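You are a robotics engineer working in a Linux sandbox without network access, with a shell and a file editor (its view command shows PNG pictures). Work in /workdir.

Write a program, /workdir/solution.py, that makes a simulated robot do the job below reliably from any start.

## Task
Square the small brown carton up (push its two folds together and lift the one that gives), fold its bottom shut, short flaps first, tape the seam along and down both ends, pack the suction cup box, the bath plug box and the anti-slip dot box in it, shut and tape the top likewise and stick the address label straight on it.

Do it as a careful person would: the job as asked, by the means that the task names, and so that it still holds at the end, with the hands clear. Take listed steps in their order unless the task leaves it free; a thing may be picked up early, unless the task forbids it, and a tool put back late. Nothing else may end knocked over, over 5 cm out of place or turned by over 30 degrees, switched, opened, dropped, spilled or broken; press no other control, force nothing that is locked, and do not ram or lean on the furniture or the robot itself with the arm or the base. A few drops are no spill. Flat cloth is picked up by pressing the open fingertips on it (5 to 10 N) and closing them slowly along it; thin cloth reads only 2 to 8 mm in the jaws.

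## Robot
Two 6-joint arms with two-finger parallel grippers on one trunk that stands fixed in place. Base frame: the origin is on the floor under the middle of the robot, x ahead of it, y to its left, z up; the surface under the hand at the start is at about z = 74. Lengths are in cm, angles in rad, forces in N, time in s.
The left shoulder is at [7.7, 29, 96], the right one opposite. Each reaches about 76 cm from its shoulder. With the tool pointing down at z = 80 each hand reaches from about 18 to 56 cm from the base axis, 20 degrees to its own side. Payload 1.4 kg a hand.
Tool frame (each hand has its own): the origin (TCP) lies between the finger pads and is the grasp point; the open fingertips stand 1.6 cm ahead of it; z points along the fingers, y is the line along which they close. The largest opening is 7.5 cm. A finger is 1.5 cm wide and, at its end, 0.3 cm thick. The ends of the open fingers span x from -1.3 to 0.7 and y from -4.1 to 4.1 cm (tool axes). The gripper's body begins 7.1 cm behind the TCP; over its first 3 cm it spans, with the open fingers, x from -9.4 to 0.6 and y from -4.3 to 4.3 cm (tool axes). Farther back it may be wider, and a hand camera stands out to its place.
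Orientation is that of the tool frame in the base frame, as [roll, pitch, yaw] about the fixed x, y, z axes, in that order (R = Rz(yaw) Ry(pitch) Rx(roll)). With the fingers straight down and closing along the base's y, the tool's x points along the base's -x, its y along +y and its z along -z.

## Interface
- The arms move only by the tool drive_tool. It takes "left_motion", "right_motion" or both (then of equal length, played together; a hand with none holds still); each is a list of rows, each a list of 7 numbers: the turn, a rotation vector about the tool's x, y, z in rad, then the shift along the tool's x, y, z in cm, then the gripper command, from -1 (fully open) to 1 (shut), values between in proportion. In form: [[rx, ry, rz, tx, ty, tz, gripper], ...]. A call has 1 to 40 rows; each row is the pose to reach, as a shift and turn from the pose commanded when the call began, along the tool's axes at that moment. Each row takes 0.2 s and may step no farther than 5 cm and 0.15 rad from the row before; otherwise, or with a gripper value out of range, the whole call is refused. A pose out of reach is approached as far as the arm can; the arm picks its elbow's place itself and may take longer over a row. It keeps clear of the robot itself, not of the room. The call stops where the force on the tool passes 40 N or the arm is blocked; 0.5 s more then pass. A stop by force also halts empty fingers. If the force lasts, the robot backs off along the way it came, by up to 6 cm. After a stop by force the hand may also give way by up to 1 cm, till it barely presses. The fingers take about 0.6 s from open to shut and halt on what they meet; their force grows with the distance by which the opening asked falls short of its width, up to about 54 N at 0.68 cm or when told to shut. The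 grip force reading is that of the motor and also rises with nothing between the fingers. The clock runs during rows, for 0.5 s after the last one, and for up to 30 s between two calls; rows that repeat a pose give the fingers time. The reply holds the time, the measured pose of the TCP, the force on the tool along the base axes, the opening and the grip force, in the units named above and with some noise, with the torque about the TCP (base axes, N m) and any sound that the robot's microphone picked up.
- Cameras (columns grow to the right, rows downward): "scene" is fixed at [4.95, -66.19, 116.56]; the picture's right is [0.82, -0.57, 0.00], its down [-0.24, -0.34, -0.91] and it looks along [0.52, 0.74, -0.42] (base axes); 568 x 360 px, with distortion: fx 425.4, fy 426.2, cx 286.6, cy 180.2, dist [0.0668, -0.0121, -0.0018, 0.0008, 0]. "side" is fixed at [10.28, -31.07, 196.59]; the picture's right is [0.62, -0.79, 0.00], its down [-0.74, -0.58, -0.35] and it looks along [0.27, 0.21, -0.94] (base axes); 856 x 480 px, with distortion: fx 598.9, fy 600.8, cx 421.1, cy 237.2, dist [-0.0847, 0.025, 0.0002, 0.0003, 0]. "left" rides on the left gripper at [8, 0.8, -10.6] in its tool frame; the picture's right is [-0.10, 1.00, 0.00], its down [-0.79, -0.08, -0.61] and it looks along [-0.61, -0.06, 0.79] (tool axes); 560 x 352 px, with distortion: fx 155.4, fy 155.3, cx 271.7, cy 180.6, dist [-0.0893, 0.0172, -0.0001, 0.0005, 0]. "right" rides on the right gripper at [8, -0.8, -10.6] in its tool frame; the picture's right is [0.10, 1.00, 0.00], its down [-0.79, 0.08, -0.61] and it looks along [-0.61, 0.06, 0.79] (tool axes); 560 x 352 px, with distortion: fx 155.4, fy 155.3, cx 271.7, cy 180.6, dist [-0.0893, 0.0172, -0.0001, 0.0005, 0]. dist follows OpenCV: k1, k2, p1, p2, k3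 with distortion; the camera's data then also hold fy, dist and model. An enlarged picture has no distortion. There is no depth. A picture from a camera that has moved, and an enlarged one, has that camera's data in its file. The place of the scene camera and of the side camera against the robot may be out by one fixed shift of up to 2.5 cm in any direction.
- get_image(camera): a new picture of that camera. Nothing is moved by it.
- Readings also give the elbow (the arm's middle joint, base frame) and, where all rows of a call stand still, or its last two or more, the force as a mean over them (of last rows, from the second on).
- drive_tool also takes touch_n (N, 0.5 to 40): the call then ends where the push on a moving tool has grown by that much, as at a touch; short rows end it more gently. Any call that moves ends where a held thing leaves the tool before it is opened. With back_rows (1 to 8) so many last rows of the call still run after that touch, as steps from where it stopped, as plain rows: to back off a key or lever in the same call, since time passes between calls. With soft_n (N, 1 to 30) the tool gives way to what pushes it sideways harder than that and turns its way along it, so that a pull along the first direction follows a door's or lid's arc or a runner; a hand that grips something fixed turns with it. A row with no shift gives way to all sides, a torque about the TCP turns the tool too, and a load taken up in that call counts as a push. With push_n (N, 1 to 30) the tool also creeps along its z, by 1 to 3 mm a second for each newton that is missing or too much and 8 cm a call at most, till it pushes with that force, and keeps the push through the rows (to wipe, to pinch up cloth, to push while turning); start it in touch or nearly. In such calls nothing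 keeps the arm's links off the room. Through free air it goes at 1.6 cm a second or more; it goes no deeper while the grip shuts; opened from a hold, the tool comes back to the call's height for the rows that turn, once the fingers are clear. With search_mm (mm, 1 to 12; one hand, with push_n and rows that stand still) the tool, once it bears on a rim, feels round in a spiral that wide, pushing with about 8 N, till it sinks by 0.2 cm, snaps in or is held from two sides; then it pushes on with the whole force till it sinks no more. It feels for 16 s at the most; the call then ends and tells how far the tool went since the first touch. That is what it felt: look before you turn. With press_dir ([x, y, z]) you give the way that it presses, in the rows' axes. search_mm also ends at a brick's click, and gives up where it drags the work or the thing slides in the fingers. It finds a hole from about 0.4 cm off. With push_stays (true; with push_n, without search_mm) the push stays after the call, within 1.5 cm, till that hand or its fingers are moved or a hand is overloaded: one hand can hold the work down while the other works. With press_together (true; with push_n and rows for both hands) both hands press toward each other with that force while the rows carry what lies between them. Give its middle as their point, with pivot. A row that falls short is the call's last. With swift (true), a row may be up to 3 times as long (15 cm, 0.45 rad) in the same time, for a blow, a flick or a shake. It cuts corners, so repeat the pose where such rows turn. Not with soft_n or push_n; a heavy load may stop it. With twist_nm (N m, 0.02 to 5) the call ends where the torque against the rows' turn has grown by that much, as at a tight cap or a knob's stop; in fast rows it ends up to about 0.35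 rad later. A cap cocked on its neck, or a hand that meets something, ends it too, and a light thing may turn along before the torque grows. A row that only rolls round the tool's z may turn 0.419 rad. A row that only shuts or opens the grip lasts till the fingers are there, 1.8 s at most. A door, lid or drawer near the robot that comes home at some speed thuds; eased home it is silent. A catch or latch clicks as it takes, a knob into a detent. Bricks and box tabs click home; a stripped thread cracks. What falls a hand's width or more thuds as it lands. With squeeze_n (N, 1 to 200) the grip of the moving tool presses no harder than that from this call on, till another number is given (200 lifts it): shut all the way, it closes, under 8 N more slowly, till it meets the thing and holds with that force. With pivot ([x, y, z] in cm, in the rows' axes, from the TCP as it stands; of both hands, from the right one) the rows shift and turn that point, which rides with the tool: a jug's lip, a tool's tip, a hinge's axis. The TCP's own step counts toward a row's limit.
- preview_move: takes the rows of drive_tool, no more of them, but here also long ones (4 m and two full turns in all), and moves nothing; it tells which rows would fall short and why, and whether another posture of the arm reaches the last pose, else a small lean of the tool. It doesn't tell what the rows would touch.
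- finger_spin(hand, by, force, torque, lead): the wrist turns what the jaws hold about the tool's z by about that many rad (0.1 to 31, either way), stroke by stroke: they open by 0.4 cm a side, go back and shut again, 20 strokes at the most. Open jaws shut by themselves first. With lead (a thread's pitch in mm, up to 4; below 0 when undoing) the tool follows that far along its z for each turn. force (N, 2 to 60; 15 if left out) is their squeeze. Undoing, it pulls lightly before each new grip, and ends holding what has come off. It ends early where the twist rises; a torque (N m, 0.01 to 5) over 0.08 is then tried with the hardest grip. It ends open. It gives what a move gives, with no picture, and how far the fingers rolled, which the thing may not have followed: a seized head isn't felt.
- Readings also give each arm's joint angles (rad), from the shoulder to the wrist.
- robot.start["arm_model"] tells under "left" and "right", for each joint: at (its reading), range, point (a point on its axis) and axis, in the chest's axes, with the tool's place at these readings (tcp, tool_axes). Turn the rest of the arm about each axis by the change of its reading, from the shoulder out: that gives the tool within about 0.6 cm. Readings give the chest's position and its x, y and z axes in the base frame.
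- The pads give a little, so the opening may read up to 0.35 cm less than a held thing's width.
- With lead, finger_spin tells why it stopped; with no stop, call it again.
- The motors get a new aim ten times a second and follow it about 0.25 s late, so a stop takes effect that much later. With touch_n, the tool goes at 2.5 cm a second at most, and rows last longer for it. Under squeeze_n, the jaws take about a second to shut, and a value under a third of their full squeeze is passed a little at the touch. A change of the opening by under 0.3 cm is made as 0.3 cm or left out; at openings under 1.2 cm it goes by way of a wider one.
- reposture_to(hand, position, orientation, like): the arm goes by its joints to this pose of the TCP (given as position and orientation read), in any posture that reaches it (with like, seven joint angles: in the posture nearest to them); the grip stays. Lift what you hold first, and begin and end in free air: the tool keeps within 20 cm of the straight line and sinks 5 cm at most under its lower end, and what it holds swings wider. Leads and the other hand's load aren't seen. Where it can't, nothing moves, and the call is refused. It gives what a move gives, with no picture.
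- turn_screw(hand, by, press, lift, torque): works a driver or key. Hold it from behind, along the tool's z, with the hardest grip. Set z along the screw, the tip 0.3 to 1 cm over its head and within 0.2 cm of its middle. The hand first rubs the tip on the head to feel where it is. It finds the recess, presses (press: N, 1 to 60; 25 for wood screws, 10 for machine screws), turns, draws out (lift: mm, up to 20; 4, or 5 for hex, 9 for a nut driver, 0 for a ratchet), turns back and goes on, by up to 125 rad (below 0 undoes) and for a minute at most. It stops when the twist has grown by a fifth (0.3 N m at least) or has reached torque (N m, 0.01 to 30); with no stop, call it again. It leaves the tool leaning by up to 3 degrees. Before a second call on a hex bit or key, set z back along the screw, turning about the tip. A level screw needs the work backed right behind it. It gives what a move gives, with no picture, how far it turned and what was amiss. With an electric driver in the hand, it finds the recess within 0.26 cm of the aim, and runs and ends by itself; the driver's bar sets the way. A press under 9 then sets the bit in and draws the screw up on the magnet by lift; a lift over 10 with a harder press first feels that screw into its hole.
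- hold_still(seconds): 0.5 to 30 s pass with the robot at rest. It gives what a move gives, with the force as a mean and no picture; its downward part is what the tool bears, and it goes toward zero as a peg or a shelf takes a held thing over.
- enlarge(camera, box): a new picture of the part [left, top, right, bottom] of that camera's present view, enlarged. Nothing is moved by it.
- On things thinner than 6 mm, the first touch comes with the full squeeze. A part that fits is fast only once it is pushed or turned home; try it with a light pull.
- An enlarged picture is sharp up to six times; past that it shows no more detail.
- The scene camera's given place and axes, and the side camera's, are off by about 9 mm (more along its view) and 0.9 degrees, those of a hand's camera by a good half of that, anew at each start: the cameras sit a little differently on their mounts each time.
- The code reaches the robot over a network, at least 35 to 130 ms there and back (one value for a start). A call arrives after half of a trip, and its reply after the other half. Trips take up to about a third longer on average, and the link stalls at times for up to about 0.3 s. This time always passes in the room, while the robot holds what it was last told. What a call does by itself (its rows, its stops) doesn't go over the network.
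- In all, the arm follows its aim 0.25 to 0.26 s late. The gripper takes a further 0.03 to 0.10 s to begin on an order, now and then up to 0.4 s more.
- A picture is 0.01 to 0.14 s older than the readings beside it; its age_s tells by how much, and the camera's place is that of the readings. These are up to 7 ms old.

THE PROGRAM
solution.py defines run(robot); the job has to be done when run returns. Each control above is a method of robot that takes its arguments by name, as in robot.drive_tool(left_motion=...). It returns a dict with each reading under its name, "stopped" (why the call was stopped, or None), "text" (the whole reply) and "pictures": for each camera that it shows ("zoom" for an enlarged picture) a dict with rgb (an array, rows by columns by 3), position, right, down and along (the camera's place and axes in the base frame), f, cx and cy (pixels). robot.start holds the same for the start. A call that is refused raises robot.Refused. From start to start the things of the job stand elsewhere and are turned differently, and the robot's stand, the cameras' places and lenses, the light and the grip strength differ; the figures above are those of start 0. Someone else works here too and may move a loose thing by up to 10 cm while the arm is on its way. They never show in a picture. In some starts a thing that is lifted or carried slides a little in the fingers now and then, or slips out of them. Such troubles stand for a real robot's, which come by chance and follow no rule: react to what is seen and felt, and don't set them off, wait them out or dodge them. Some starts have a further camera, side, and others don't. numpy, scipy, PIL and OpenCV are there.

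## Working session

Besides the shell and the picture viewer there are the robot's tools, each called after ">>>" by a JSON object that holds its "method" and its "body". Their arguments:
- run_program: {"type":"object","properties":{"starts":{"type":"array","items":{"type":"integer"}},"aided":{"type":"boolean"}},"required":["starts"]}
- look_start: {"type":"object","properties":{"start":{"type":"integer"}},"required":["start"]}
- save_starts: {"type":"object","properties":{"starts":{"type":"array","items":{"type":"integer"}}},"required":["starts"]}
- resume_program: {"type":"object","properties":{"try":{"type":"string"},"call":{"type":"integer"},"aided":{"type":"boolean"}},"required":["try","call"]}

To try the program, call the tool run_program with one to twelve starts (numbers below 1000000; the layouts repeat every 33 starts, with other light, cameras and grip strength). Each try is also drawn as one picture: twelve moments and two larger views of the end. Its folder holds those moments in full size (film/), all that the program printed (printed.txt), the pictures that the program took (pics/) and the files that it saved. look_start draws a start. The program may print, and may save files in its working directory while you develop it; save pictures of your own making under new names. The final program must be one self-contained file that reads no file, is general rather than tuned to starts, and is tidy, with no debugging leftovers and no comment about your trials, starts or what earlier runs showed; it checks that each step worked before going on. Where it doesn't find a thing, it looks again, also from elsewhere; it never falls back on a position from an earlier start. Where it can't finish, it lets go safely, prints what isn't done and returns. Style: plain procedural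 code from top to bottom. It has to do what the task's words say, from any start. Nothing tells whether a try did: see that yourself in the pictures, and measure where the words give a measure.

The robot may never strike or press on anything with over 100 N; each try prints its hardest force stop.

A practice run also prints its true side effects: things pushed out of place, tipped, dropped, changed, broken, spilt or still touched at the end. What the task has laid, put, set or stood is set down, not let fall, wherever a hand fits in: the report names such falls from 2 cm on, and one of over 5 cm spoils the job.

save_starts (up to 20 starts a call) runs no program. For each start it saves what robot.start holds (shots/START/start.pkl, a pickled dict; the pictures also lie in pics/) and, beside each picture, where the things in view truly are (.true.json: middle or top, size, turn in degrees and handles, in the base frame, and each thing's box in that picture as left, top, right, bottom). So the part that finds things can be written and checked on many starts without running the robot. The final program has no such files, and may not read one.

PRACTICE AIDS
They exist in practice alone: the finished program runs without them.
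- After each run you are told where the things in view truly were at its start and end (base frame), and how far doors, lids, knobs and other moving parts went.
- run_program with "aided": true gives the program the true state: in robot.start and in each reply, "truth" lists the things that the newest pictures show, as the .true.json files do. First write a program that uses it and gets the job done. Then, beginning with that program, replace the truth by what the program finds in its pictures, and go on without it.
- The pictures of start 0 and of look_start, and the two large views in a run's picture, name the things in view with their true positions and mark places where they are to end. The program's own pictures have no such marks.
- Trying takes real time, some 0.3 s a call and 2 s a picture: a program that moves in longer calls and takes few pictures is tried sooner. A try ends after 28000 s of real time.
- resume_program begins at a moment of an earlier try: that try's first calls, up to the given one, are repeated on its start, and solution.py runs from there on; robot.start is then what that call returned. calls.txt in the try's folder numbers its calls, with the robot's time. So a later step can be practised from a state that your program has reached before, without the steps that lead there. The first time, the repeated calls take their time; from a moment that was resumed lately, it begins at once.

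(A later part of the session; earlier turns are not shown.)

>>> {"method": "run_program", "body": {"starts": [232,233,254,260,240,251,245,248], "aided": true}}

```text
start 232: the program ran to its end; ended at 1668 s after 869 calls; force stops 3, the hardest at 70 N; side effects: none; picture: runs/074_start232/film.png
truly, at the start (base frame, cm): small brown carton middle [43.0, 16.0, 74.2], turned -50.0 degrees; suction cup box middle [36.8, 41.9, 75.8], turned -62.0 degrees; small brown carton inside top [39.5, 13.2, 81.8], turned -50.0 degrees; bath plug box middle [23.5, 46.1, 75.5], turned 48.0 degrees; anti-slip dot box middle [26.0, 30.5, 75.3], turned -86.0 degrees; address label middle [49.9, 45.3, 81.5], turned -48.0 degrees; small brown carton left bottom flap middle [34.2, 13.3, 74.8], turned to 0.0 degrees (shut 90.0, open 0.0); small brown carton front bottom flap middle [36.1, 10.3, 74.2], turned to 0.0 degrees (shut 90.0, open 0.0); small brown carton back bottom flap middle [45.7, -1.2, 75.1], turned to 0.0 degrees (shut 90.0, open 0.0); small brown carton left wall middle [40.7, 18.7, 74.8], turned to 2.0 degrees (shut 90.0, open 0.0); small brown carton right bottom flap middle [48.3, -3.6, 74.4], turned to -0.0 degrees (shut 90.0, open 0.0); small brown carton left top flap middle [47.3, 24.2, 74.8], turned to 0.0 degrees (shut 90.0, open 0.0); label feeder middle [52.3, 47.5, 77.7], turned -48.0 degrees; small brown carton back wall middle [52.6, 4.5, 75.1], turned to 178.0 degrees (shut 90.0, open 0.0); small brown carton right wall middle [54.8, 1.8, 74.4], turned to 2.0 degrees (shut 90.0, open 0.0); small brown carton front top flap middle [49.8, 21.7, 74.2], turned to 0.0 degrees (shut 90.0, open 0.0)
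truly, at the end (base frame, cm): small brown carton middle [51.2, 10.8, 79.2], turned -26.0 degrees; address label middle [49.9, 45.3, 81.5], turned -48.0 degrees; small brown carton left top flap middle [41.4, 7.2, 83.9], turned to 90.0 degrees (shut 90.0, open 0.0); small brown carton left wall middle [37.9, 8.8, 79.2], turned to 88.5 degrees (shut 90.0, open 0.0); label feeder middle [52.3, 47.5, 77.7], turned -48.0 degrees; small brown carton front top flap middle [49.5, 7.4, 84.3], turned to 90.3 degrees (shut 90.0, open 0.0); small brown carton back wall middle [44.7, -3.1, 79.2], turned to 91.5 degrees (shut 90.0, open 0.0); small brown carton back top flap middle [46.4, 0.3, 84.3], turned to 90.3 degrees (shut 90.0, open 0.0); blue tape gun middle [58.1, -19.2, 76.9], turned 73.0 degrees; spare tape roll middle [31.8, 66.9, 76.4], turned -139.0 degrees; spare tape roll middle [45.0, 64.0, 76.4], turned -139.0 degrees; small brown carton right top flap middle [54.5, 0.5, 83.9], turned to 90.0 degrees (shut 90.0, open 0.0); small brown carton back bottom flap middle [46.4, 0.3, 74.2], turned to 90.0 degrees (shut 90.0, open 0.0)
truly, parts that move: small brown carton left bottom flap turns from 90 (shut) to 0 (open) degrees: 0 at the start, 0 to 164 on the way, 89.9 at the end; small brown carton front bottom flap turns from 90 (shut) to 0 (open) degrees: 0 at the start, -3.2 to 90.5 on the way, 90 at the end; small brown carton back bottom flap turns from 90 (shut) to 0 (open) degrees: 0 at the start, -26.1 to 90.5 on the way, 90 at the end; small brown carton left wall turns from 90 (shut) to 0 (open) degrees: 2 at the start, 2 to 135 on the way, 88.5 at the end; small brown carton right bottom flap turns from 90 (shut) to 0 (open) degrees: -0 at the start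, -0 to 164.7 on the way, 89.7 at the end; small brown carton left top flap turns from 90 (shut) to 0 (open) degrees: 0 at the start, 0 to 149.2 on the way, 90 at the end; small brown carton back wall turns from 90 (shut) to 0 (open) degrees: 178 at the start, 45 to 178 on the way, 91.5 at the end; small brown carton right wall turns from 90 (shut) to 0 (open) degrees: 2 at the start, 2 to 135 on the way, 88.5 at the end
Could not square the carton up: the carton does not stay square.
Could not square the carton up: the hands were stopped on the folds.
Could not square the carton up: the carton does not stay square.
Could not fold the long top flaps: the long flaps do not stay half shut.
Could not tape the top: the roller does not get over the edge.
Could not tape the top: the tape does not hold the seam.
Could not tape the top: the tape does not hold the seam.
Could not tape the top: the tape does not hold the seam.

start 233: the program ran to its end; ended at 1254 s after 602 calls; force stops 0; side effects: none; picture: runs/074_start233/film.png
truly, at the start (base frame, cm): small brown carton middle [47.0, 17.4, 74.2], turned -54.0 degrees; suction cup box middle [23.5, 34.5, 75.8], turned 117.0 degrees; small brown carton inside top [43.4, 14.8, 81.8], turned -54.0 degrees; bath plug box middle [35.6, 35.3, 75.5], turned 142.0 degrees; anti-slip dot box middle [23.1, 54.2, 75.3], turned 54.0 degrees; address label middle [44.2, 45.6, 81.5], turned -30.0 degrees; label feeder middle [45.9, 48.5, 77.7], turned -30.0 degrees; small brown carton front bottom flap middle [39.8, 12.2, 74.2], turned to 0.0 degrees (shut 90.0, open 0.0); small brown carton left bottom flap middle [38.0, 15.3, 74.8], turned to 0.0 degrees (shut 90.0, open 0.0); small brown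 carton back bottom flap middle [48.6, 0.1, 75.1], turned to 0.0 degrees (shut 90.0, open 0.0); small brown carton left wall middle [44.9, 20.3, 74.8], turned to 2.0 degrees (shut 90.0, open 0.0); small brown carton left top flap middle [51.8, 25.3, 74.8], turned to 0.0 degrees (shut 90.0, open 0.0); small brown carton right bottom flap middle [50.9, -2.5, 74.4], turned to -0.0 degrees (shut 90.0, open 0.0); small brown carton front top flap middle [54.2, 22.6, 74.2], turned to 0.0 degrees (shut 90.0, open 0.0); small brown carton back wall middle [55.8, 5.3, 75.1], turned to 178.0 degrees (shut 90.0, open 0.0); small brown carton right wall middle [57.8, 2.4, 74.4], turned to 2.0 degrees (shut 90.0, open 0.0)
truly, at the end (base frame, cm): small brown carton middle [51.3, 17.7, 79.2], turned -16.0 degrees; suction cup box middle [48.4, 5.5, 76.5], turned -16.0 degrees; small brown carton inside top [49.1, 10.3, 74.8], turned -16.0 degrees; bath plug box middle [57.1, 12.1, 76.2], turned -15.0 degrees; anti-slip dot box middle [46.5, 14.9, 76.0], turned 162.0 degrees; address label middle [44.2, 45.6, 81.5], turned -30.0 degrees; small brown carton left top flap middle [42.3, 12.4, 84.0], turned to 88.2 degrees (shut 90.0, open 0.0); small brown carton left wall middle [38.6, 13.4, 79.2], turned to 88.3 degrees (shut 90.0, open 0.0); small brown carton front top flap middle [50.5, 14.9, 86.8], turned to 49.2 degrees (shut 90.0, open 0.0); label feeder middle [45.9, 48.5, 77.7], turned -30.0 degrees; small brown carton left bottom flap middle [42.3, 12.4, 74.5], turned to 89.7 degrees (shut 90.0, open 0.0); small brown carton back top flap middle [48.1, 5.2, 87.2], turned to 40.7 degrees (shut 90.0, open 0.0); small brown carton front bottom flap middle [50.2, 14.0,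 74.2], turned to 90.0 degrees (shut 90.0, open 0.0); small brown carton right top flap middle [56.4, 8.1, 84.1], turned to 87.8 degrees (shut 90.0, open 0.0); small brown carton back wall middle [47.4, 2.8, 79.2], turned to 91.7 degrees (shut 90.0, open 0.0); small brown carton back bottom flap middle [48.4, 6.5, 74.2], turned to 90.0 degrees (shut 90.0, open 0.0)
truly, parts that move: small brown carton front bottom flap turns from 90 (shut) to 0 (open) degrees: 0 at the start, -1.5 to 90.5 on the way, 90 at the end; small brown carton left bottom flap turns from 90 (shut) to 0 (open) degrees: 0 at the start, 0 to 162.2 on the way, 89.7 at the end; small brown carton back bottom flap turns from 90 (shut) to 0 (open) degrees: 0 at the start, -9 to 90.5 on the way, 90 at the end; small brown carton left wall turns from 90 (shut) to 0 (open) degrees: 2 at the start, 2 to 135 on the way, 88.3 at the end; small brown carton left top flap turns from 90 (shut) to 0 (open) degrees: 0 at the start, 0 to 149.3 on the way, 88.2 at the end; small brown carton right bottom flap turns from 90 (shut) to 0 (open) degrees: -0 at the start, -0 to 164.9 on the way, 89.7 at the end; small brown carton front top flap turns from 90 (shut) to 0 (open) degrees: 0 at the start, -11 to 90.3 on the way, 49.2 at the end; small brown carton back wall turns from 90 (shut) to 0 (open) degrees: 178 at the start, 45 to 178 on the way, 91.7 at the end
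Could not square the carton up: the carton does not stay square.
Could not tape the top: a pose is out of the right arm's reach.
Could not tape the top: the carton does not stand within reach.
Could not tape the top: the carton does not stand within reach.
Could not tape the top: the carton does not stand within reach.

start 254: the program ran to its end; ended at 783 s after 358 calls; force stops 1, the hardest at 40 N; side effects: none; picture: runs/074_start254/film.png
truly, at the start (base frame, cm): small brown carton middle [44.0, 12.8, 74.2], turned -32.0 degrees; suction cup box middle [21.3, 35.4, 75.8], turned -174.0 degrees; small brown carton inside top [41.6, 9.1, 81.8], turned -32.0 degrees; bath plug box middle [31.7, 29.6, 75.5], turned -106.0 degrees; anti-slip dot box middle [11.8, 47.8, 75.3], turned 49.0 degrees; address label middle [37.2, 40.0, 81.5], turned -47.0 degrees; small brown carton left bottom flap middle [36.5, 7.6, 74.8], turned to 0.0 degrees (shut 90.0, open 0.0); small brown carton front bottom flap middle [39.2, 5.4, 74.2], turned to 0.0 degrees (shut 90.0, open 0.0); small brown carton left wall middle [41.0, 14.7, 74.8], turned to 2.0 degrees (shut 90.0, open 0.0); spare tape roll middle [26.4, 67.6, 76.4], turned -138.0 degrees; small brown carton left top flap middle [45.6, 21.9, 74.8], turned to 0.0 degrees (shut 90.0, open 0.0); small brown carton back bottom flap middle [51.9, -2.7, 75.1], turned to 0.0 degrees (shut 90.0, open 0.0); small brown carton front top flap middle [48.8, 20.3, 74.2], turned to 0.0 degrees (shut 90.0, open 0.0); label feeder middle [39.6, 42.2, 77.7], turned -47.0 degrees; spare tape roll middle [39.7, 64.7, 76.4], turned -138.0 degrees; small brown carton back wall middle [56.6, 4.8, 75.1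], turned to 178.0 degrees (shut 90.0, open 0.0)
truly, at the end (base frame, cm): small brown carton middle [49.9, 12.8, 79.2], turned -85.0 degrees; suction cup box middle [21.3, 35.4, 75.8], turned -174.0 degrees; small brown carton inside top [42.2, 12.1, 74.8], turned -85.0 degrees; bath plug box middle [25.7, 46.5, 75.5], turned 90.0 degrees; anti-slip dot box middle [11.8, 47.8, 75.3], turned 49.0 degrees; address label middle [32.0, 45.6, 81.5], turned -100.0 degrees; small brown carton left top flap middle [41.3, 22.9, 87.7], turned to 0.6 degrees (shut 90.0, open 0.0); small brown carton left wall middle [41.3, 23.0, 79.2], turned to 87.5 degrees (shut 90.0, open 0.0); label feeder middle [34.4, 45.7, 77.7], turned -94.0 degrees; small brown carton back top flap middle [34.7, 10.9, 88.1], turned to 1.2 degrees (shut 90.0, open 0.0); small brown carton back wall middle [34.6, 10.9, 79.2], turned to 92.5 degrees (shut 90.0, open 0.0); small brown carton left bottom flap middle [41.8, 19.2, 74.8], turned to 93.8 degrees (shut 90.0, open 0.0); small brown carton front top flap middle [49.8, 12.7, 88.1], turned to 1.1 degrees (shut 90.0, open 0.0); small brown carton back bottom flap middle [38.4, 11.2, 74.2], turned to 90.4 degrees (shut 90.0, open 0.0); small brown carton front bottom flap middle [46.1, 12.4, 74.2], turned to 90.4 degrees (shut 90.0, open 0.0); small brown carton right top flap middle [43.2, 0.7, 87.7], turned to 0.0 degrees (shut 90.0, open 0.0)
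truly, parts that move: small brown carton left bottom flap turns from 90 (shut) to 0 (open) degrees: 0 at the start, 0 to 161.9 on the way, 93.8 at the end; small brown carton front bottom flap turns from 90 (shut) to 0 (open) degrees: 0 at the start, -3.7 to 90.5 on the way, 90.4 at the end; small brown carton left wall turns from 90 (shut) to 0 (open) degrees: 2 at the start, 2 to 135 on the way, 87.5 at the end; small brown carton left top flap turns from 90 (shut) to 0 (open) degrees: 0 at the start, 0 to 0.6 on the way, 0.6 at the end; small brown carton back bottom flap turns from 90 (shut) to 0 (open) degrees: 0 at the start, -9.1 to 90.5 on the way, 90.4 at the end; small brown carton front top flap turns from 90 (shut) to 0 (open) degrees: 0 at the start, -8.5 to 2.2 on the way, 1.1 at the end; small brown carton back wall turns from 90 (shut) to 0 (open) degrees: 178 at the start, 45 to 178 on the way, 92.5 at the end; small brown carton right bottom flap turns from 90 (shut) to 0 (open) degrees: -0 at the start, -0 to 162.8 on the way, 94.9 at the end
Could not pack the bath plug box: the fingers missed the bath plug box.
Could not pack the bath plug box: the fingers missed the bath plug box.
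Could not pack the bath plug box: the fingers missed the bath plug box.
Could not pack the bath plug box: the fingers missed the bath plug box.

start 260: the program ran to its end; ended at 288 s after 119 calls; force stops 0; side effects: none; picture: runs/074_start260/film.png
truly, at the start (base frame, cm): small brown carton middle [32.3, -16.5, 74.2], turned -157.0 degrees; suction cup box middle [42.1, 5.3, 75.8], turned 12.0 degrees; small brown carton inside top [30.6, -12.4, 81.8], turned -157.0 degrees; bath plug box middle [51.4, 0.4, 75.5], turned 47.0 degrees; anti-slip dot box middle [53.4, 16.5, 75.3], turned -87.0 degrees; address label middle [61.6, -12.2, 81.5], turned -139.0 degrees; door lever middle [47.4, 50.1, 102.1], turned to -0.0 degrees (shut 0.0, open 40.0); small brown carton front top flap middle [35.9, -24.7, 74.2], turned to 0.0 degrees (shut 90.0, open 0.0); small brown carton left top flap middle [38.9, -22.9, 74.8], turned to 0.0 degrees (shut 90.0, open 0.0); small brown carton left wall middle [35.6, -15.1, 74.8], turned to 2.0 degrees (shut 90.0, open 0.0); small brown carton back top flap middle [22.1, -30.6, 75.1], turned to 0.0 degrees (shut 90.0, open 0.0); small brown carton back wall middle [18.6, -22.5, 75.1], turned to 178.0 degrees (shut 90.0, open 0.0); leaflet middle [45.4, -41.5, 87.3], turned -131.0 degrees; small brown carton front bottom flap middle [28.8, -8.4, 74.2], turned to 0.0 degrees (shut 90.0, open 0.0); small brown carton left bottom flap middle [32.2, -7.3, 74.8], turned to 0.0 degrees (shut 90.0, open 0.0); door middle [25.9, 69.3, 99.9], turned to 0.0 degrees (shut 0.0, open 100.0)
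truly, at the end (base frame, cm): small brown carton middle [32.3, -16.5, 74.2], turned -157.0 degrees; suction cup box middle [43.6, 17.3, 75.8], turned 91.0 degrees; small brown carton inside top [30.6, -12.4, 81.8], turned -157.0 degrees; bath plug box middle [59.2, 5.2, 75.5], turned 29.0 degrees; anti-slip dot box middle [53.4, 16.5, 75.3], turned -87.0 degrees; address label middle [61.6, -12.2, 81.5], turned -139.0 degrees; small brown carton back top flap middle [22.1, -30.6, 75.1], turned to 0.0 degrees (shut 90.0, open 0.0); small brown carton back wall middle [18.6, -22.5, 75.1], turned to 178.0 degrees (shut 90.0, open 0.0); small brown carton right bottom flap middle [12.0, -16.1, 74.4], turned to -0.0 degrees (shut 90.0, open 0.0); small brown carton back bottom flap middle [15.0, -14.3, 75.1], turned to 0.0 degrees (shut 90.0, open 0.0); small brown carton front top flap middle [35.9, -24.7, 74.2], turned to 0.0 degrees (shut 90.0, open 0.0); small brown carton left top flap middle [38.9, -22.9, 74.8], turned to 0.0 degrees (shut 90.0, open 0.0); blue tape gun middle [8.1, -53.2, 76.9], turned -36.0 degrees; door lever middle [47.4, 50.1, 102.1], turned to -0.0 degrees (shut 0.0, open 40.0); small brown carton left wall middle [35.6, -15.1, 74.8], turned to 2.0 degrees (shut 90.0, open 0.0); small brown carton front bottom flap middle [28.8, -8.4, 74.2], turned to 0.0 degrees (shut 90.0, open 0.0)
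truly, parts that move: door lever turns from 0 (shut) to 40 (open) degrees: -0 at the start, -0 to -0 on the way, -0 at the end; small brown carton front top flap turns from 90 (shut) to 0 (open) degrees: 0 at the start, 0 to 0 on the way, 0 at the end; small brown carton left top flap turns from 90 (shut) to 0 (open) degrees: 0 at the start, 0 to 0 on the way, 0 at the end; small brown carton left wall turns from 90 (shut) to 0 (open) degrees: 2 at the start, 2 to 2 on the way, 2 at the end; small brown carton back top flap turns from 90 (shut) to 0 (open) degrees: 0 at the start, 0 to 0 on the way, 0 at the end; small brown carton back wall turns from 90 (shut) to 0 (open) degrees: 178 at the start, 178 to 178 on the way, 178 at the end; small brown carton front bottom flap turns from 90 (shut) to 0 (open) degrees: 0 at the start, 0 to 0 on the way, 0 at the end; small brown carton left bottom flap turns from 90 (shut) to 0 (open) degrees: 0 at the start, 0 to 0 on the way, 0 at the end
Could not square the carton up: the right hand was stopped on its way.
Could not square the carton up: the left hand was stopped on its way.
Could not get clear: the right hand was stopped on its way.
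Could not square the carton up: the left hand was stopped on its way.
Could not square the carton up: the left hand was stopped on its way.
Could not get clear: the right hand was stopped on its way.

start 240: the program ran to its end; ended at 1006 s after 520 calls; force stops 0; side effects: none; picture: runs/074_start240/film.png
truly, at the start (base frame, cm): suction cup box middle [45.0, 19.0, 75.8], turned -6.0 degrees; small brown carton inside top [47.8, 0.1, 81.8], turned -100.0 degrees; bath plug box middle [62.5, 26.6, 75.5], turned 174.0 degrees; anti-slip dot box middle [47.3, 42.9, 75.3], turned -18.0 degrees; address label middle [71.2, 27.9, 81.5], turned -86.0 degrees; small brown carton back bottom flap middle [40.9, -13.9, 75.1], turned to 0.0 degrees (shut 90.0, open 0.0); small brown carton front bottom flap middle [43.5, 0.9, 74.2], turned to 0.0 degrees (shut 90.0, open 0.0); small brown carton left bottom flap middle [44.5, 4.2, 74.8], turned to 0.0 degrees (shut 90.0, open 0.0); small brown carton back wall middle [49.7, -15.4, 75.1], turned to 178.0 degrees (shut 90.0, open 0.0); small brown carton left wall middle [52.8, 2.8, 74.8], turned to 2.0 degrees (shut 90.0, open 0.0); small brown carton back top flap middle [58.4, -17.0, 75.1], turned to 0.0 degrees (shut 90.0, open 0.0); small brown carton front top flap middle [61.0, -2.2, 74.2], turned to 0.0 degrees (shut 90.0, open 0.0); small brown carton left top flap middle [61.2, 1.3, 74.8], turned to 0.0 degrees (shut 90.0, open 0.0); door lever middle [15.1, 57.7, 102.1], turned to -0.0 degrees (shut 0.0, open 40.0)
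truly, at the end (base frame, cm): small brown carton middle [49.7, -6.3, 79.2], turned -36.0 degrees; suction cup box middle [43.3, -16.9, 76.5], turned -36.0 degrees; small brown carton inside top [45.1, -12.5, 74.8], turned -36.0 degrees; bath plug box middle [53.4, -13.4, 76.2], turned 145.0 degrees; anti-slip dot box middle [44.5, -7.1, 76.0], turned 143.0 degrees; address label middle [43.9, -14.7, 84.5], turned -126.0 degrees; small brown carton back top flap middle [43.2, -15.8, 84.3], turned to 90.3 degrees (shut 90.0, open 0.0); small brown carton back wall middle [40.9, -18.9, 79.2], turned to 91.6 degrees (shut 90.0, open 0.0); door lever middle [15.1, 57.7, 102.1], turned to -0.0 degrees (shut 0.0, open 40.0); small brown carton left top flap middle [39.4, -8.2, 83.9], turned to 90.0 degrees (shut 90.0, open 0.0); small brown carton right top flap middle [51.2, -17.0, 83.9], turned to 90.0 degrees (shut 90.0, open 0.0); small brown carton front top flap middle [47.4, -9.4, 84.3], turned to 90.2 degrees (shut 90.0, open 0.0); small brown carton back bottom flap middle [43.2, -15.8, 74.2], turned to 90.0 degrees (shut 90.0, open 0.0); small brown carton left wall middle [36.3, -6.0, 79.2], turned to 88.4 degrees (shut 90.0, open 0.0); small brown carton right wall middle [54.3, -19.2, 79.2], turned to 88.4 degrees (shut 90.0, open 0.0); small brown carton left bottom flap middle [39.4, -8.2, 74.5], turned to 89.7 degrees (shut 90.0, open 0.0)
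truly, parts that move: small brown carton back bottom flap turns from 90 (shut) to 0 (open) degrees: 0 at the start, -7.2 to 90.6 on the way, 90 at the end; small brown carton front bottom flap turns from 90 (shut) to 0 (open) degrees: 0 at the start, -2.1 to 90.6 on the way, 90 at the end; small brown carton left bottom flap turns from 90 (shut) to 0 (open) degrees: 0 at the start, 0 to 164.1 on the way, 89.7 at the end; small brown carton back wall turns from 90 (shut) to 0 (open) degrees: 178 at the start, 45 to 178 on the way, 91.6 at the end; small brown carton left wall turns from 90 (shut) to 0 (open) degrees: 2 at the start, 2 to 135 on the way, 88.4 at the end; small brown carton back top flap turns from 90 (shut) to 0 (open) degrees: 0 at the start, -0.8 to 90.3 on the way, 90.3 at the end; small brown carton front top flap turns from 90 (shut) to 0 (open) degrees: 0 at the start, -7.1 to 90.3 on the way, 90.2 at the end; small brown carton left top flap turns from 90 (shut) to 0 (open) degrees: 0 at the start, 0 to 149.3 on the way, 90 at the end

start 251: the program ran to its end; ended at 667 s after 357 calls; force stops 1, the hardest at 70 N; side effects: none; picture: runs/074_start251/film.png
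truly, at the start (base frame, cm): suction cup box middle [56.2, 15.3, 75.8], turned -7.0 degrees; small brown carton inside top [44.1, -11.5, 81.8], turned -85.0 degrees; bath plug box middle [44.8, 24.2, 75.5], turned 172.0 degrees; anti-slip dot box middle [57.6, 26.1, 75.3], turned -179.0 degrees; address label middle [76.7, 9.0, 81.5], turned -112.0 degrees; small brown carton left bottom flap middle [39.8, -8.4, 74.8], turned to 0.0 degrees (shut 90.0, open 0.0); small brown carton front bottom flap middle [39.7, -11.9, 74.2], turned to 0.0 degrees (shut 90.0, open 0.0); small brown carton left wall middle [48.2, -7.6, 74.8], turned to 2.0 degrees (shut 90.0, open 0.0); small brown carton back bottom flap middle [41.1, -26.9, 75.1], turned to 0.0 degrees (shut 90.0, open 0.0); small brown carton right bottom flap middle [41.9, -30.3, 74.4], turned to -0.0 degrees (shut 90.0, open 0.0); small brown carton back wall middle [50.0, -26.0, 75.1], turned to 178.0 degrees (shut 90.0, open 0.0); small brown carton left top flap middle [56.7, -6.8, 74.8], turned to 0.0 degrees (shut 90.0, open 0.0); small brown carton front top flap middle [57.4, -10.3, 74.2], turned to 0.0 degrees (shut 90.0, open 0.0); small brown carton right wall middle [50.3, -29.5, 74.4], turned to 2.0 degrees (shut 90.0, open 0.0); door lever middle [25.8, 47.3, 102.1], turned to -0.0 degrees (shut 0.0, open 40.0); small brown carton back top flap middle [58.8, -25.2, 75.1], turned to 0.0 degrees (shut 90.0, open 0.0)
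truly, at the end (base frame, cm): small brown carton middle [52.2, -12.0, 86.6], turned -59.0 degrees; suction cup box middle [56.6, 15.8, 75.8], turned -15.0 degrees; small brown carton inside top [58.7, -8.0, 91.1], turned -59.0 degrees; bath plug box middle [44.8, 24.2, 75.5], turned 172.0 degrees; anti-slip dot box middle [57.6, 26.1, 75.3], turned -179.0 degrees; address label middle [76.7, 9.0, 81.5], turned -112.0 degrees; small brown carton front bottom flap middle [52.2, -11.9, 95.5], turned to 1.3 degrees (shut 90.0, open 0.0); small brown carton front top flap middle [52.2, -11.9, 77.8], turned to 1.1 degrees (shut 90.0, open 0.0); door lever middle [25.8, 47.3, 102.1], turned to -0.0 degrees (shut 0.0, open 40.0); small brown carton left bottom flap middle [55.0, -2.0, 90.7], turned to 98.5 degrees (shut 90.0, open 0.0); small brown carton left wall middle [53.2, 1.3, 86.6], turned to 87.4 degrees (shut 90.0, open 0.0); small brown carton right bottom flap middle [63.1, -15.0, 93.2], turned to 61.0 degrees (shut 90.0, open 0.0); small brown carton right wall middle [64.7, -17.9, 86.6], turned to 87.4 degrees (shut 90.0, open 0.0); small brown carton left top flap middle [53.2, 1.2, 78.1], turned to 1.4 degrees (shut 90.0, open 0.0); small brown carton right top flap middle [64.7, -18.0, 78.1], turned to -1.0 degrees (shut 90.0, open 0.0); small brown carton back wall middle [65.7, -4.6, 86.6], turned to 92.6 degrees (shut 90.0, open 0.0)
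truly, parts that move: small brown carton left bottom flap turns from 90 (shut) to 0 (open) degrees: 0 at the start, 0 to 166.5 on the way, 98.5 at the end; small brown carton front bottom flap turns from 90 (shut) to 0 (open) degrees: 0 at the start, -5 to 11.8 on the way, 1.3 at the end; small brown carton left wall turns from 90 (shut) to 0 (open) degrees: 2 at the start, 2 to 135 on the way, 87.4 at the end; small brown carton back bottom flap turns from 90 (shut) to 0 (open) degrees: 0 at the start, -7.8 to 12.2 on the way, 0.6 at the end; small brown carton right bottom flap turns from 90 (shut) to 0 (open) degrees: -0 at the start, -0 to 109.1 on the way, 61 at the end; small brown carton back wall turns from 90 (shut) to 0 (open) degrees: 178 at the start, 45 to 178 on the way, 92.6 at the end; small brown carton left top flap turns from 90 (shut) to 0 (open) degrees: 0 at the start, -0.5 to 1.5 on the way, 1.4 at the end; small brown carton front top flap turns from 90 (shut) to 0 (open) degrees: 0 at the start, -12.4 to 16 on the way, 1.1 at the end
Could not fold the long bottom flaps: the long flaps do not stay half shut.
Could not fold the long bottom flaps: the long flaps do not stay half shut.
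Could not fold the long bottom flaps: the long flaps do not stay half shut.
Could not fold the long bottom flaps: something blocks the flaps.
Could not get clear: the right hand finds no free way.

start 245: the program ran to its end; ended at 680 s after 409 calls; force stops 0; side effects: none; picture: runs/074_start245/film.png
truly, at the start (base frame, cm): small brown carton middle [40.3, -16.7, 74.2], turned -86.0 degrees; suction cup box middle [42.6, 2.9, 75.8], turned -48.0 degrees; small brown carton inside top [35.8, -17.1, 81.8], turned -86.0 degrees; bath plug box middle [57.1, 3.9, 75.5], turned 120.0 degrees; anti-slip dot box middle [56.2, 16.9, 75.3], turned 134.0 degrees; address label middle [66.2, 3.2, 81.5], turned -96.0 degrees; small brown carton left bottom flap middle [31.5, -13.9, 74.8], turned to 0.0 degrees (shut 90.0, open 0.0); small brown carton front bottom flap middle [31.4, -17.4, 74.2], turned to 0.0 degrees (shut 90.0, open 0.0); small brown carton left wall middle [40.0, -13.2, 74.8], turned to 2.0 degrees (shut 90.0, open 0.0); small brown carton back bottom flap middle [32.5, -32.3, 75.1], turned to 0.0 degrees (shut 90.0, open 0.0); small brown carton back wall middle [41.4, -31.7, 75.1], turned to 178.0 degrees (shut 90.0, open 0.0); small brown carton left top flap middle [48.5, -12.6, 74.8], turned to 0.0 degrees (shut 90.0, open 0.0); small brown carton front top flap middle [49.1, -16.1, 74.2], turned to 0.0 degrees (shut 90.0, open 0.0); small brown carton back top flap middle [50.2, -31.0, 75.1], turned to 0.0 degrees (shut 90.0, open 0.0); door lever middle [19.7, 46.3, 102.1], turned to -0.0 degrees (shut 0.0, open 40.0)
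truly, at the end (base frame, cm): small brown carton middle [45.4, -3.7, 79.2], turned -39.0 degrees; suction cup box middle [41.0, 11.1, 75.8], turned -30.0 degrees; small brown carton inside top [40.6, -9.7, 74.8], turned -39.0 degrees; bath plug box middle [48.7, -11.1, 76.4], turned 146.0 degrees; anti-slip dot box middle [56.1, 16.9, 75.3], turned 134.0 degrees; address label middle [66.2, 3.2, 81.5], turned -96.0 degrees; small brown carton back top flap middle [36.3, -16.0, 88.1], turned to 1.1 degrees (shut 90.0, open 0.0); door lever middle [19.7, 46.3, 102.1], turned to -0.0 degrees (shut 0.0, open 40.0); small brown carton back wall middle [36.2, -16.0, 79.2], turned to 92.6 degrees (shut 90.0, open 0.0); small brown carton right top flap middle [49.5, -16.9, 87.7], turned to -0.0 degrees (shut 90.0, open 0.0); small brown carton left top flap middle [32.2, -2.8, 87.7], turned to 0.0 degrees (shut 90.0, open 0.0); small brown carton right wall middle [49.5, -17.0, 79.2], turned to 87.4 degrees (shut 90.0, open 0.0); small brown carton back bottom flap middle [38.6, -13.1, 74.2], turned to 90.4 degrees (shut 90.0, open 0.0); small brown carton front top flap middle [45.4, -3.8, 88.1], turned to 0.7 degrees (shut 90.0, open 0.0); small brown carton right bottom flap middle [46.4, -14.7, 74.7], turned to 92.0 degrees (shut 90.0, open 0.0); small brown carton left wall middle [32.2, -2.8, 79.2], turned to 87.4 degrees (shut 90.0, open 0.0)
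truly, parts that move: small brown carton left bottom flap turns from 90 (shut) to 0 (open) degrees: 0 at the start, 0 to 165.6 on the way, 96.3 at the end; small brown carton front bottom flap turns from 90 (shut) to 0 (open) degrees: 0 at the start, -4 to 90.6 on the way, 90.5 at the end; small brown carton left wall turns from 90 (shut) to 0 (open) degrees: 2 at the start, 2 to 135 on the way, 87.4 at the end; small brown carton back bottom flap turns from 90 (shut) to 0 (open) degrees: 0 at the start, -9 to 90.6 on the way, 90.4 at the end; small brown carton back wall turns from 90 (shut) to 0 (open) degrees: 178 at the start, 45 to 178 on the way, 92.6 at the end; small brown carton left top flap turns from 90 (shut) to 0 (open) degrees: 0 at the start, 0 to 0 on the way, 0 at the end; small brown carton front top flap turns from 90 (shut) to 0 (open) degrees: 0 at the start, -8.1 to 5.8 on the way, 0.7 at the end; small brown carton back top flap turns from 90 (shut) to 0 (open) degrees: 0 at the start, -0.3 to 10.8 on the way, 1.1 at the end
Could not pack the suction cup box: the suction cup box was moved.
Could not pack the suction cup box: the suction cup box was moved.
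Could not pack the suction cup box: the suction cup box was moved.
Could not pack the suction cup box: the suction cup box was moved.

start 248: the program ran to its end; ended at 938 s after 542 calls; force stops 0; side effects: none; picture: runs/074_start248/film.png
truly, at the start (base frame, cm): suction cup box middle [33.3, 4.2, 75.8], turned -97.0 degrees; small brown carton inside top [35.8, -13.4, 81.8], turned -87.0 degrees; bath plug box middle [53.1, 8.4, 75.5], turned -111.0 degrees; anti-slip dot box middle [36.4, 26.7, 75.3], turned -35.0 degrees; address label middle [62.2, 10.0, 81.5], turned -92.0 degrees; small brown carton front bottom flap middle [31.4, -13.7, 74.2], turned to 0.0 degrees (shut 90.0, open 0.0); small brown carton left bottom flap middle [31.6, -10.1, 74.8], turned to 0.0 degrees (shut 90.0, open 0.0); small brown carton back bottom flap middle [32.1, -28.6, 75.1], turned to 0.0 degrees (shut 90.0, open 0.0); small brown carton left wall middle [40.1, -9.7, 74.8], turned to 2.0 degrees (shut 90.0, open 0.0); small brown carton back wall middle [41.0, -28.2, 75.1], turned to 178.0 degrees (shut 90.0, open 0.0); small brown carton right bottom flap middle [32.7, -32.1, 74.4], turned to -0.0 degrees (shut 90.0, open 0.0); small brown carton right wall middle [41.2, -31.7, 74.4], turned to 2.0 degrees (shut 90.0, open 0.0); small brown carton front top flap middle [49.1, -12.8, 74.2], turned to 0.0 degrees (shut 90.0, open 0.0); small brown carton left top flap middle [48.6, -9.3, 74.8], turned to 0.0 degrees (shut 90.0, open 0.0); small brown carton back top flap middle [49.9, -27.8, 75.1], turned to 0.0 degrees (shut 90.0, open 0.0); small brown carton right top flap middle [49.7, -31.3, 74.4], turned to -0.0 degrees (shut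 90.0, open 0.0)
truly, at the end (base frame, cm): small brown carton middle [45.2, -5.8, 79.2], turned -43.0 degrees; suction cup box middle [37.5, -15.4, 76.5], turned -44.0 degrees; bath plug box middle [47.8, -13.3, 76.2], turned -41.0 degrees; address label middle [38.2, -13.8, 84.5], turned -132.0 degrees; door lever middle [13.3, 48.6, 102.1], turned to -0.0 degrees (shut 0.0, open 40.0); small brown carton back top flap middle [37.7, -14.5, 84.3], turned to 90.3 degrees (shut 90.0, open 0.0); small brown carton back wall middle [35.1, -17.3, 79.2], turned to 91.7 degrees (shut 90.0, open 0.0); small brown carton right top flap middle [45.5, -16.6, 83.9], turned to 90.0 degrees (shut 90.0, open 0.0); small brown carton right wall middle [48.3, -19.2, 79.2], turned to 88.3 degrees (shut 90.0, open 0.0); small brown carton left top flap middle [34.8, -6.4, 83.9], turned to 90.0 degrees (shut 90.0, open 0.0); small brown carton front top flap middle [42.6, -8.6, 84.3], turned to 90.2 degrees (shut 90.0, open 0.0); small brown carton back bottom flap middle [37.7, -14.5, 74.2], turned to 90.0 degrees (shut 90.0, open 0.0); small brown carton left wall middle [32.0, -3.9, 79.2], turned to 88.3 degrees (shut 90.0, open 0.0); blue tape gun middle [46.6, -53.1, 76.9], turned 8.0 degrees; small brown carton left bottom flap middle [34.8, -6.4, 74.5], turned to 89.7 degrees (shut 90.0, open 0.0); small brown carton front bottom flap middle [42.6, -8.6, 74.2], turned to 90.0 degrees (shut 90.0, open 0.0)
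truly, parts that move: small brown carton front bottom flap turns from 90 (shut) to 0 (open) degrees: 0 at the start, -2.4 to 90.6 on the way, 90 at the end; small brown carton left bottom flap turns from 90 (shut) to 0 (open) degrees: 0 at the start, 0 to 164.6 on the way, 89.7 at the end; small brown carton back bottom flap turns from 90 (shut) to 0 (open) degrees: 0 at the start, -8.8 to 90.6 on the way, 90 at the end; small brown carton left wall turns from 90 (shut) to 0 (open) degrees: 2 at the start, 2 to 135 on the way, 88.3 at the end; small brown carton back wall turns from 90 (shut) to 0 (open) degrees: 178 at the start, 45 to 178 on the way, 91.7 at the end; small brown carton right bottom flap turns from 90 (shut) to 0 (open) degrees: -0 at the start, -0 to 167.4 on the way, 89.8 at the end; small brown carton right wall turns from 90 (shut) to 0 (open) degrees: 2 at the start, 2 to 135 on the way, 88.3 at the end; small brown carton front top flap turns from 90 (shut) to 0 (open) degrees: 0 at the start, -8.7 to 90.3 on the way, 90.2 at the end
```

```bash
cd /workdir && cat l.py && echo && sed -n '/==== 7/,$p' runs/074_start245/log.txt | cut -c1-170 | head -30
```

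```text
#!/usr/bin/env python3
# usage: l.py [RUNNO|-] [regex] [start] -> logs of all tries of a run
import sys,glob,os,re
a=sys.argv[1:]+[None]*3
n=max(int(os.path.basename(d).split('_')[0]) for d in glob.glob('/workdir/runs/*')) if a[0] in (None,'-') else int(a[0])
for d in sorted(glob.glob(f'/workdir/runs/{n:03d}_start{a[2] or "*"}'),key=lambda d:int(d.split('start')[-1])):
    print('==',os.path.basename(d),'layout',int(d.split('start')[-1])%33)
    f=d+'/log.txt' if os.path.exists(d+'/log.txt') else d+'/printed.txt'
    for l in open(f):
        if not a[1] or re.search(a[1],l): print(re.sub(r'\[ ','[',re.sub(' +',' ',l)).strip()[:230])

! ==== 7 pack the suction cup box t550 ck s7 call 323
! shift suction cup box left ease 4.2 bonus 0.0 [  41.   17. -178.] [ 41.  11. 150.] 
#328 see suction [40.4 11.2] [-178.] err [ 0.1 -0.2] [-1] s41 n70 d0.20
! moved suction cup box [  40.35   11.23 -177.72]
#338 t568 gripped L p[40.5 11.3 77.6] e[ 0.1 -0.1  0.2] a0.3 F[-2  1  2] g5.1
#353 see suction [43.1 11.5] [151.] err [2.1 0.4] [1] s73 n22 d0.30
#355 see suction [43.3 11.4] [151.] err [2.3 0.3] [1] s86 n44 d0.20
! moved suction cup box [ 43.27  11.37 151.02]
!! FAILED pack the suction cup box the suction cup box was moved
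#363 see carton [ 41.  -10.1] [51. 93.  0.  2. -1.  2.  0.] err [ 0.2 -0.2] [ 0  0 -1  1 -1  2] s93 n335 d0.09 [87, 43]
#363 see suction [41.  10.9] [152.] err [ 0.  -0.2] [2] s90 n42 d0.15
#369 see suction [42.8 11.5] [151.] err [1.8 0.4] [1] s73 n22 d0.28
! moved suction cup box [ 42.84  11.5  151.41]
!! FAILED pack the suction cup box the suction cup box was moved
   #370 drive_tool right hand out of reach, approached as far as the arm can: row 12 (row 12: the arm would meet the other arm; short by 1.6 cm and 0.035 rad)
#379 see carton [ 41.  -10.1] [51. 93.  0.  2. -1.  2. -0.] err [ 0.2 -0.2] [ 0  0  0  1 -1  2] s93 n335 d0.09 [87, 43]
#379 see suction [41.  10.9] [151.] err [-0.  -0.2] [1] s95 n41 d0.14
#385 see suction [42.8 11.5] [151.] err [1.8 0.4] [1] s68 n22 d0.27
! moved suction cup box [ 42.75  11.51 151.02]
!! FAILED pack the suction cup box the suction cup box was moved
#393 see carton [ 41.1 -10.1] [51. 92.  1.  2. -2.  2. -0.] err [ 0.3 -0.2] [ 0  0  0  1 -2  2] s93 n333 d0.09 [87, 51]
#393 see suction [41.  10.8] [148.] err [ 0.  -0.3] [-2] s98 n40 d0.15
#399 see suction [43.  11.5] [151.] err [2.  0.4] [1] s76 n21 d0.27
! moved suction cup box [ 42.99  11.46 151.04]
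!! FAILED pack the suction cup box the suction cup box was moved
   #400 drive_tool right hand out of reach, approached as far as the arm can: row 12 (row 12: the arm would meet the other arm; short by 1.0 cm and 0.017 rad)
#409 see carton [ 41. -10.] [51. 92.  0.  2. -1.  2. -0.] err [ 0.2 -0.2] [ 0  0  0  1 -1  2] s94 n335 d0.09 [88, 42]
! LEFT ['pack the suction cup box']
real time 1319 s, calls 409, sim 679 s
```

```bash
cd /workdir && cut -c1-230 runs/074_start260/log.txt | head -32
```

```text
! ==== 0 find the things t0 ck s0 call 0
#23 see carton [ 25.4 -19.7] [-67.   2.  -0.  -0.  -0.   0. -90.] err [-0.  -0.2] [0 0 0 0 0 0] s72 n1365 d0.25
#23 see gun [ 11.7 -54.7] [-36.] err [ 0.3 -0. ] [0] s65 n512 d0.31
#23 see feeder [ 61.5 -12.4] [-48.] err [-0.1 -0.2] [1] s65 n1112 d0.26
#23 see suction [42.  5.] [13.] err [-0.1 -0.3] [1] s85 n321 d0.25
#23 see bath pl [51.3  0.1] [47.] err [-0.1 -0.3] [0] s82 n337 d0.25
#23 see anti-sl [53.3 16.2] [93.] err [-0.1 -0.3] [0] s86 n323 d0.26
! ==== 1 square the carton up t44 ck s1 call 23
! places 10 [40. -6. 52.] 2.0 [40. -4. 46.] 2.0
! squaring place [ 26. -20. -66.] [ 32. -14. -36.] 1.17
! drag [ 0.  13.  -0.1 -0.2 -1. ] [  8.  -13.   -0.5   0.   -0.9]
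! shift bath plug box right ease 3.6 bonus -0.8 [51.  0. 46.] [59.  5. 30.] 
#35 t92 gripped R p[51.5  0.1 76.6] e[0.2 0.1 0.3] a0.7 F[-2 -1  1] g5.4
#44 see bath pl [59.8  5.4] [28.] err [0.6 0.2] [-1] s30 n43 d0.35
! shift suction cup box left ease 4.2 bonus 0.0 [42.  5. 14.] [44. 17. 90.] 
#59 t120 gripped L p[42.3  4.8 77.4] e[ 0.3 -0.2  0.1] a1.1 F[1 0 1] g5.1
   #69 drive_tool right hand out of reach, approached as far as the arm can: row 16 (row 16: the arm would meet the robot's body; short by 0.7 cm and 0.035 rad)
!! FAILED square the carton up the right hand was stopped on its way
#79 see carton [ 25.4 -19.7] [-66.   2.  -1.  -1.  -0.   0. -90.] err [-0.1 -0.2] [ 0  0 -1 -1  0  0] s81 n426 d0.08 [76, 76, 77, 48, 38, 16, 76]
! places 10 [40. -6. 52.] 2.0 [40. -4. 46.] 2.0
! squaring place [ 25. -20. -66.] [ 34. -17. -36.] 1.20
! drag [ 0.  13.  -0.1 -0.2 -1. ] [  8.  -13.   -0.6  -0.4  -0.7]
   #80 drive_tool right hand out of reach, approached as far as the arm can: row 14 (row 14: the arm would meet the robot's body; short by 0.9 cm and 0.07 rad)
   #82 drive_tool left hand out of reach, approached as far as the arm can: row 20 (row 20: the arm would meet the other arm; short by 3.8 cm and 0.14 rad)
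!! FAILED square the carton up the left hand was stopped on its way
   #83 drive_tool right hand out of reach, approached as far as the arm can: row 2 (row 2: the arm would meet the other arm; short by 1.0 cm and 0.052 rad) | stopped in row 2 (left hand): the arm was blocked (hand on the other arm
   #85 drive_tool right hand out of reach, approached as far as the arm can: row 1 (row 1: the arm would meet the other arm; short by 1.0 cm and 0.087 rad)
!! recover the right hand was stopped on its way
#92 see carton [ 25.4 -19.7] [-66.   2.  -1.  -1.  -1.   1. -90.] err [-0.1 -0.2] [ 0  0 -1 -1  0  1] s78 n346 d0.08 [73, 73, 52, 48, 47, 27, 73]
! places 10 [40. -6. 52.] 2.0 [40. -4. 46.] 2.0
! squaring place [ 25. -20. -66.] [ 34. -17. -36.] 1.20
! drag [ 0.  13.  -0.1 -0.2 -1. ] [  8.  -13.   -0.6  -0.4  -0.7]
```

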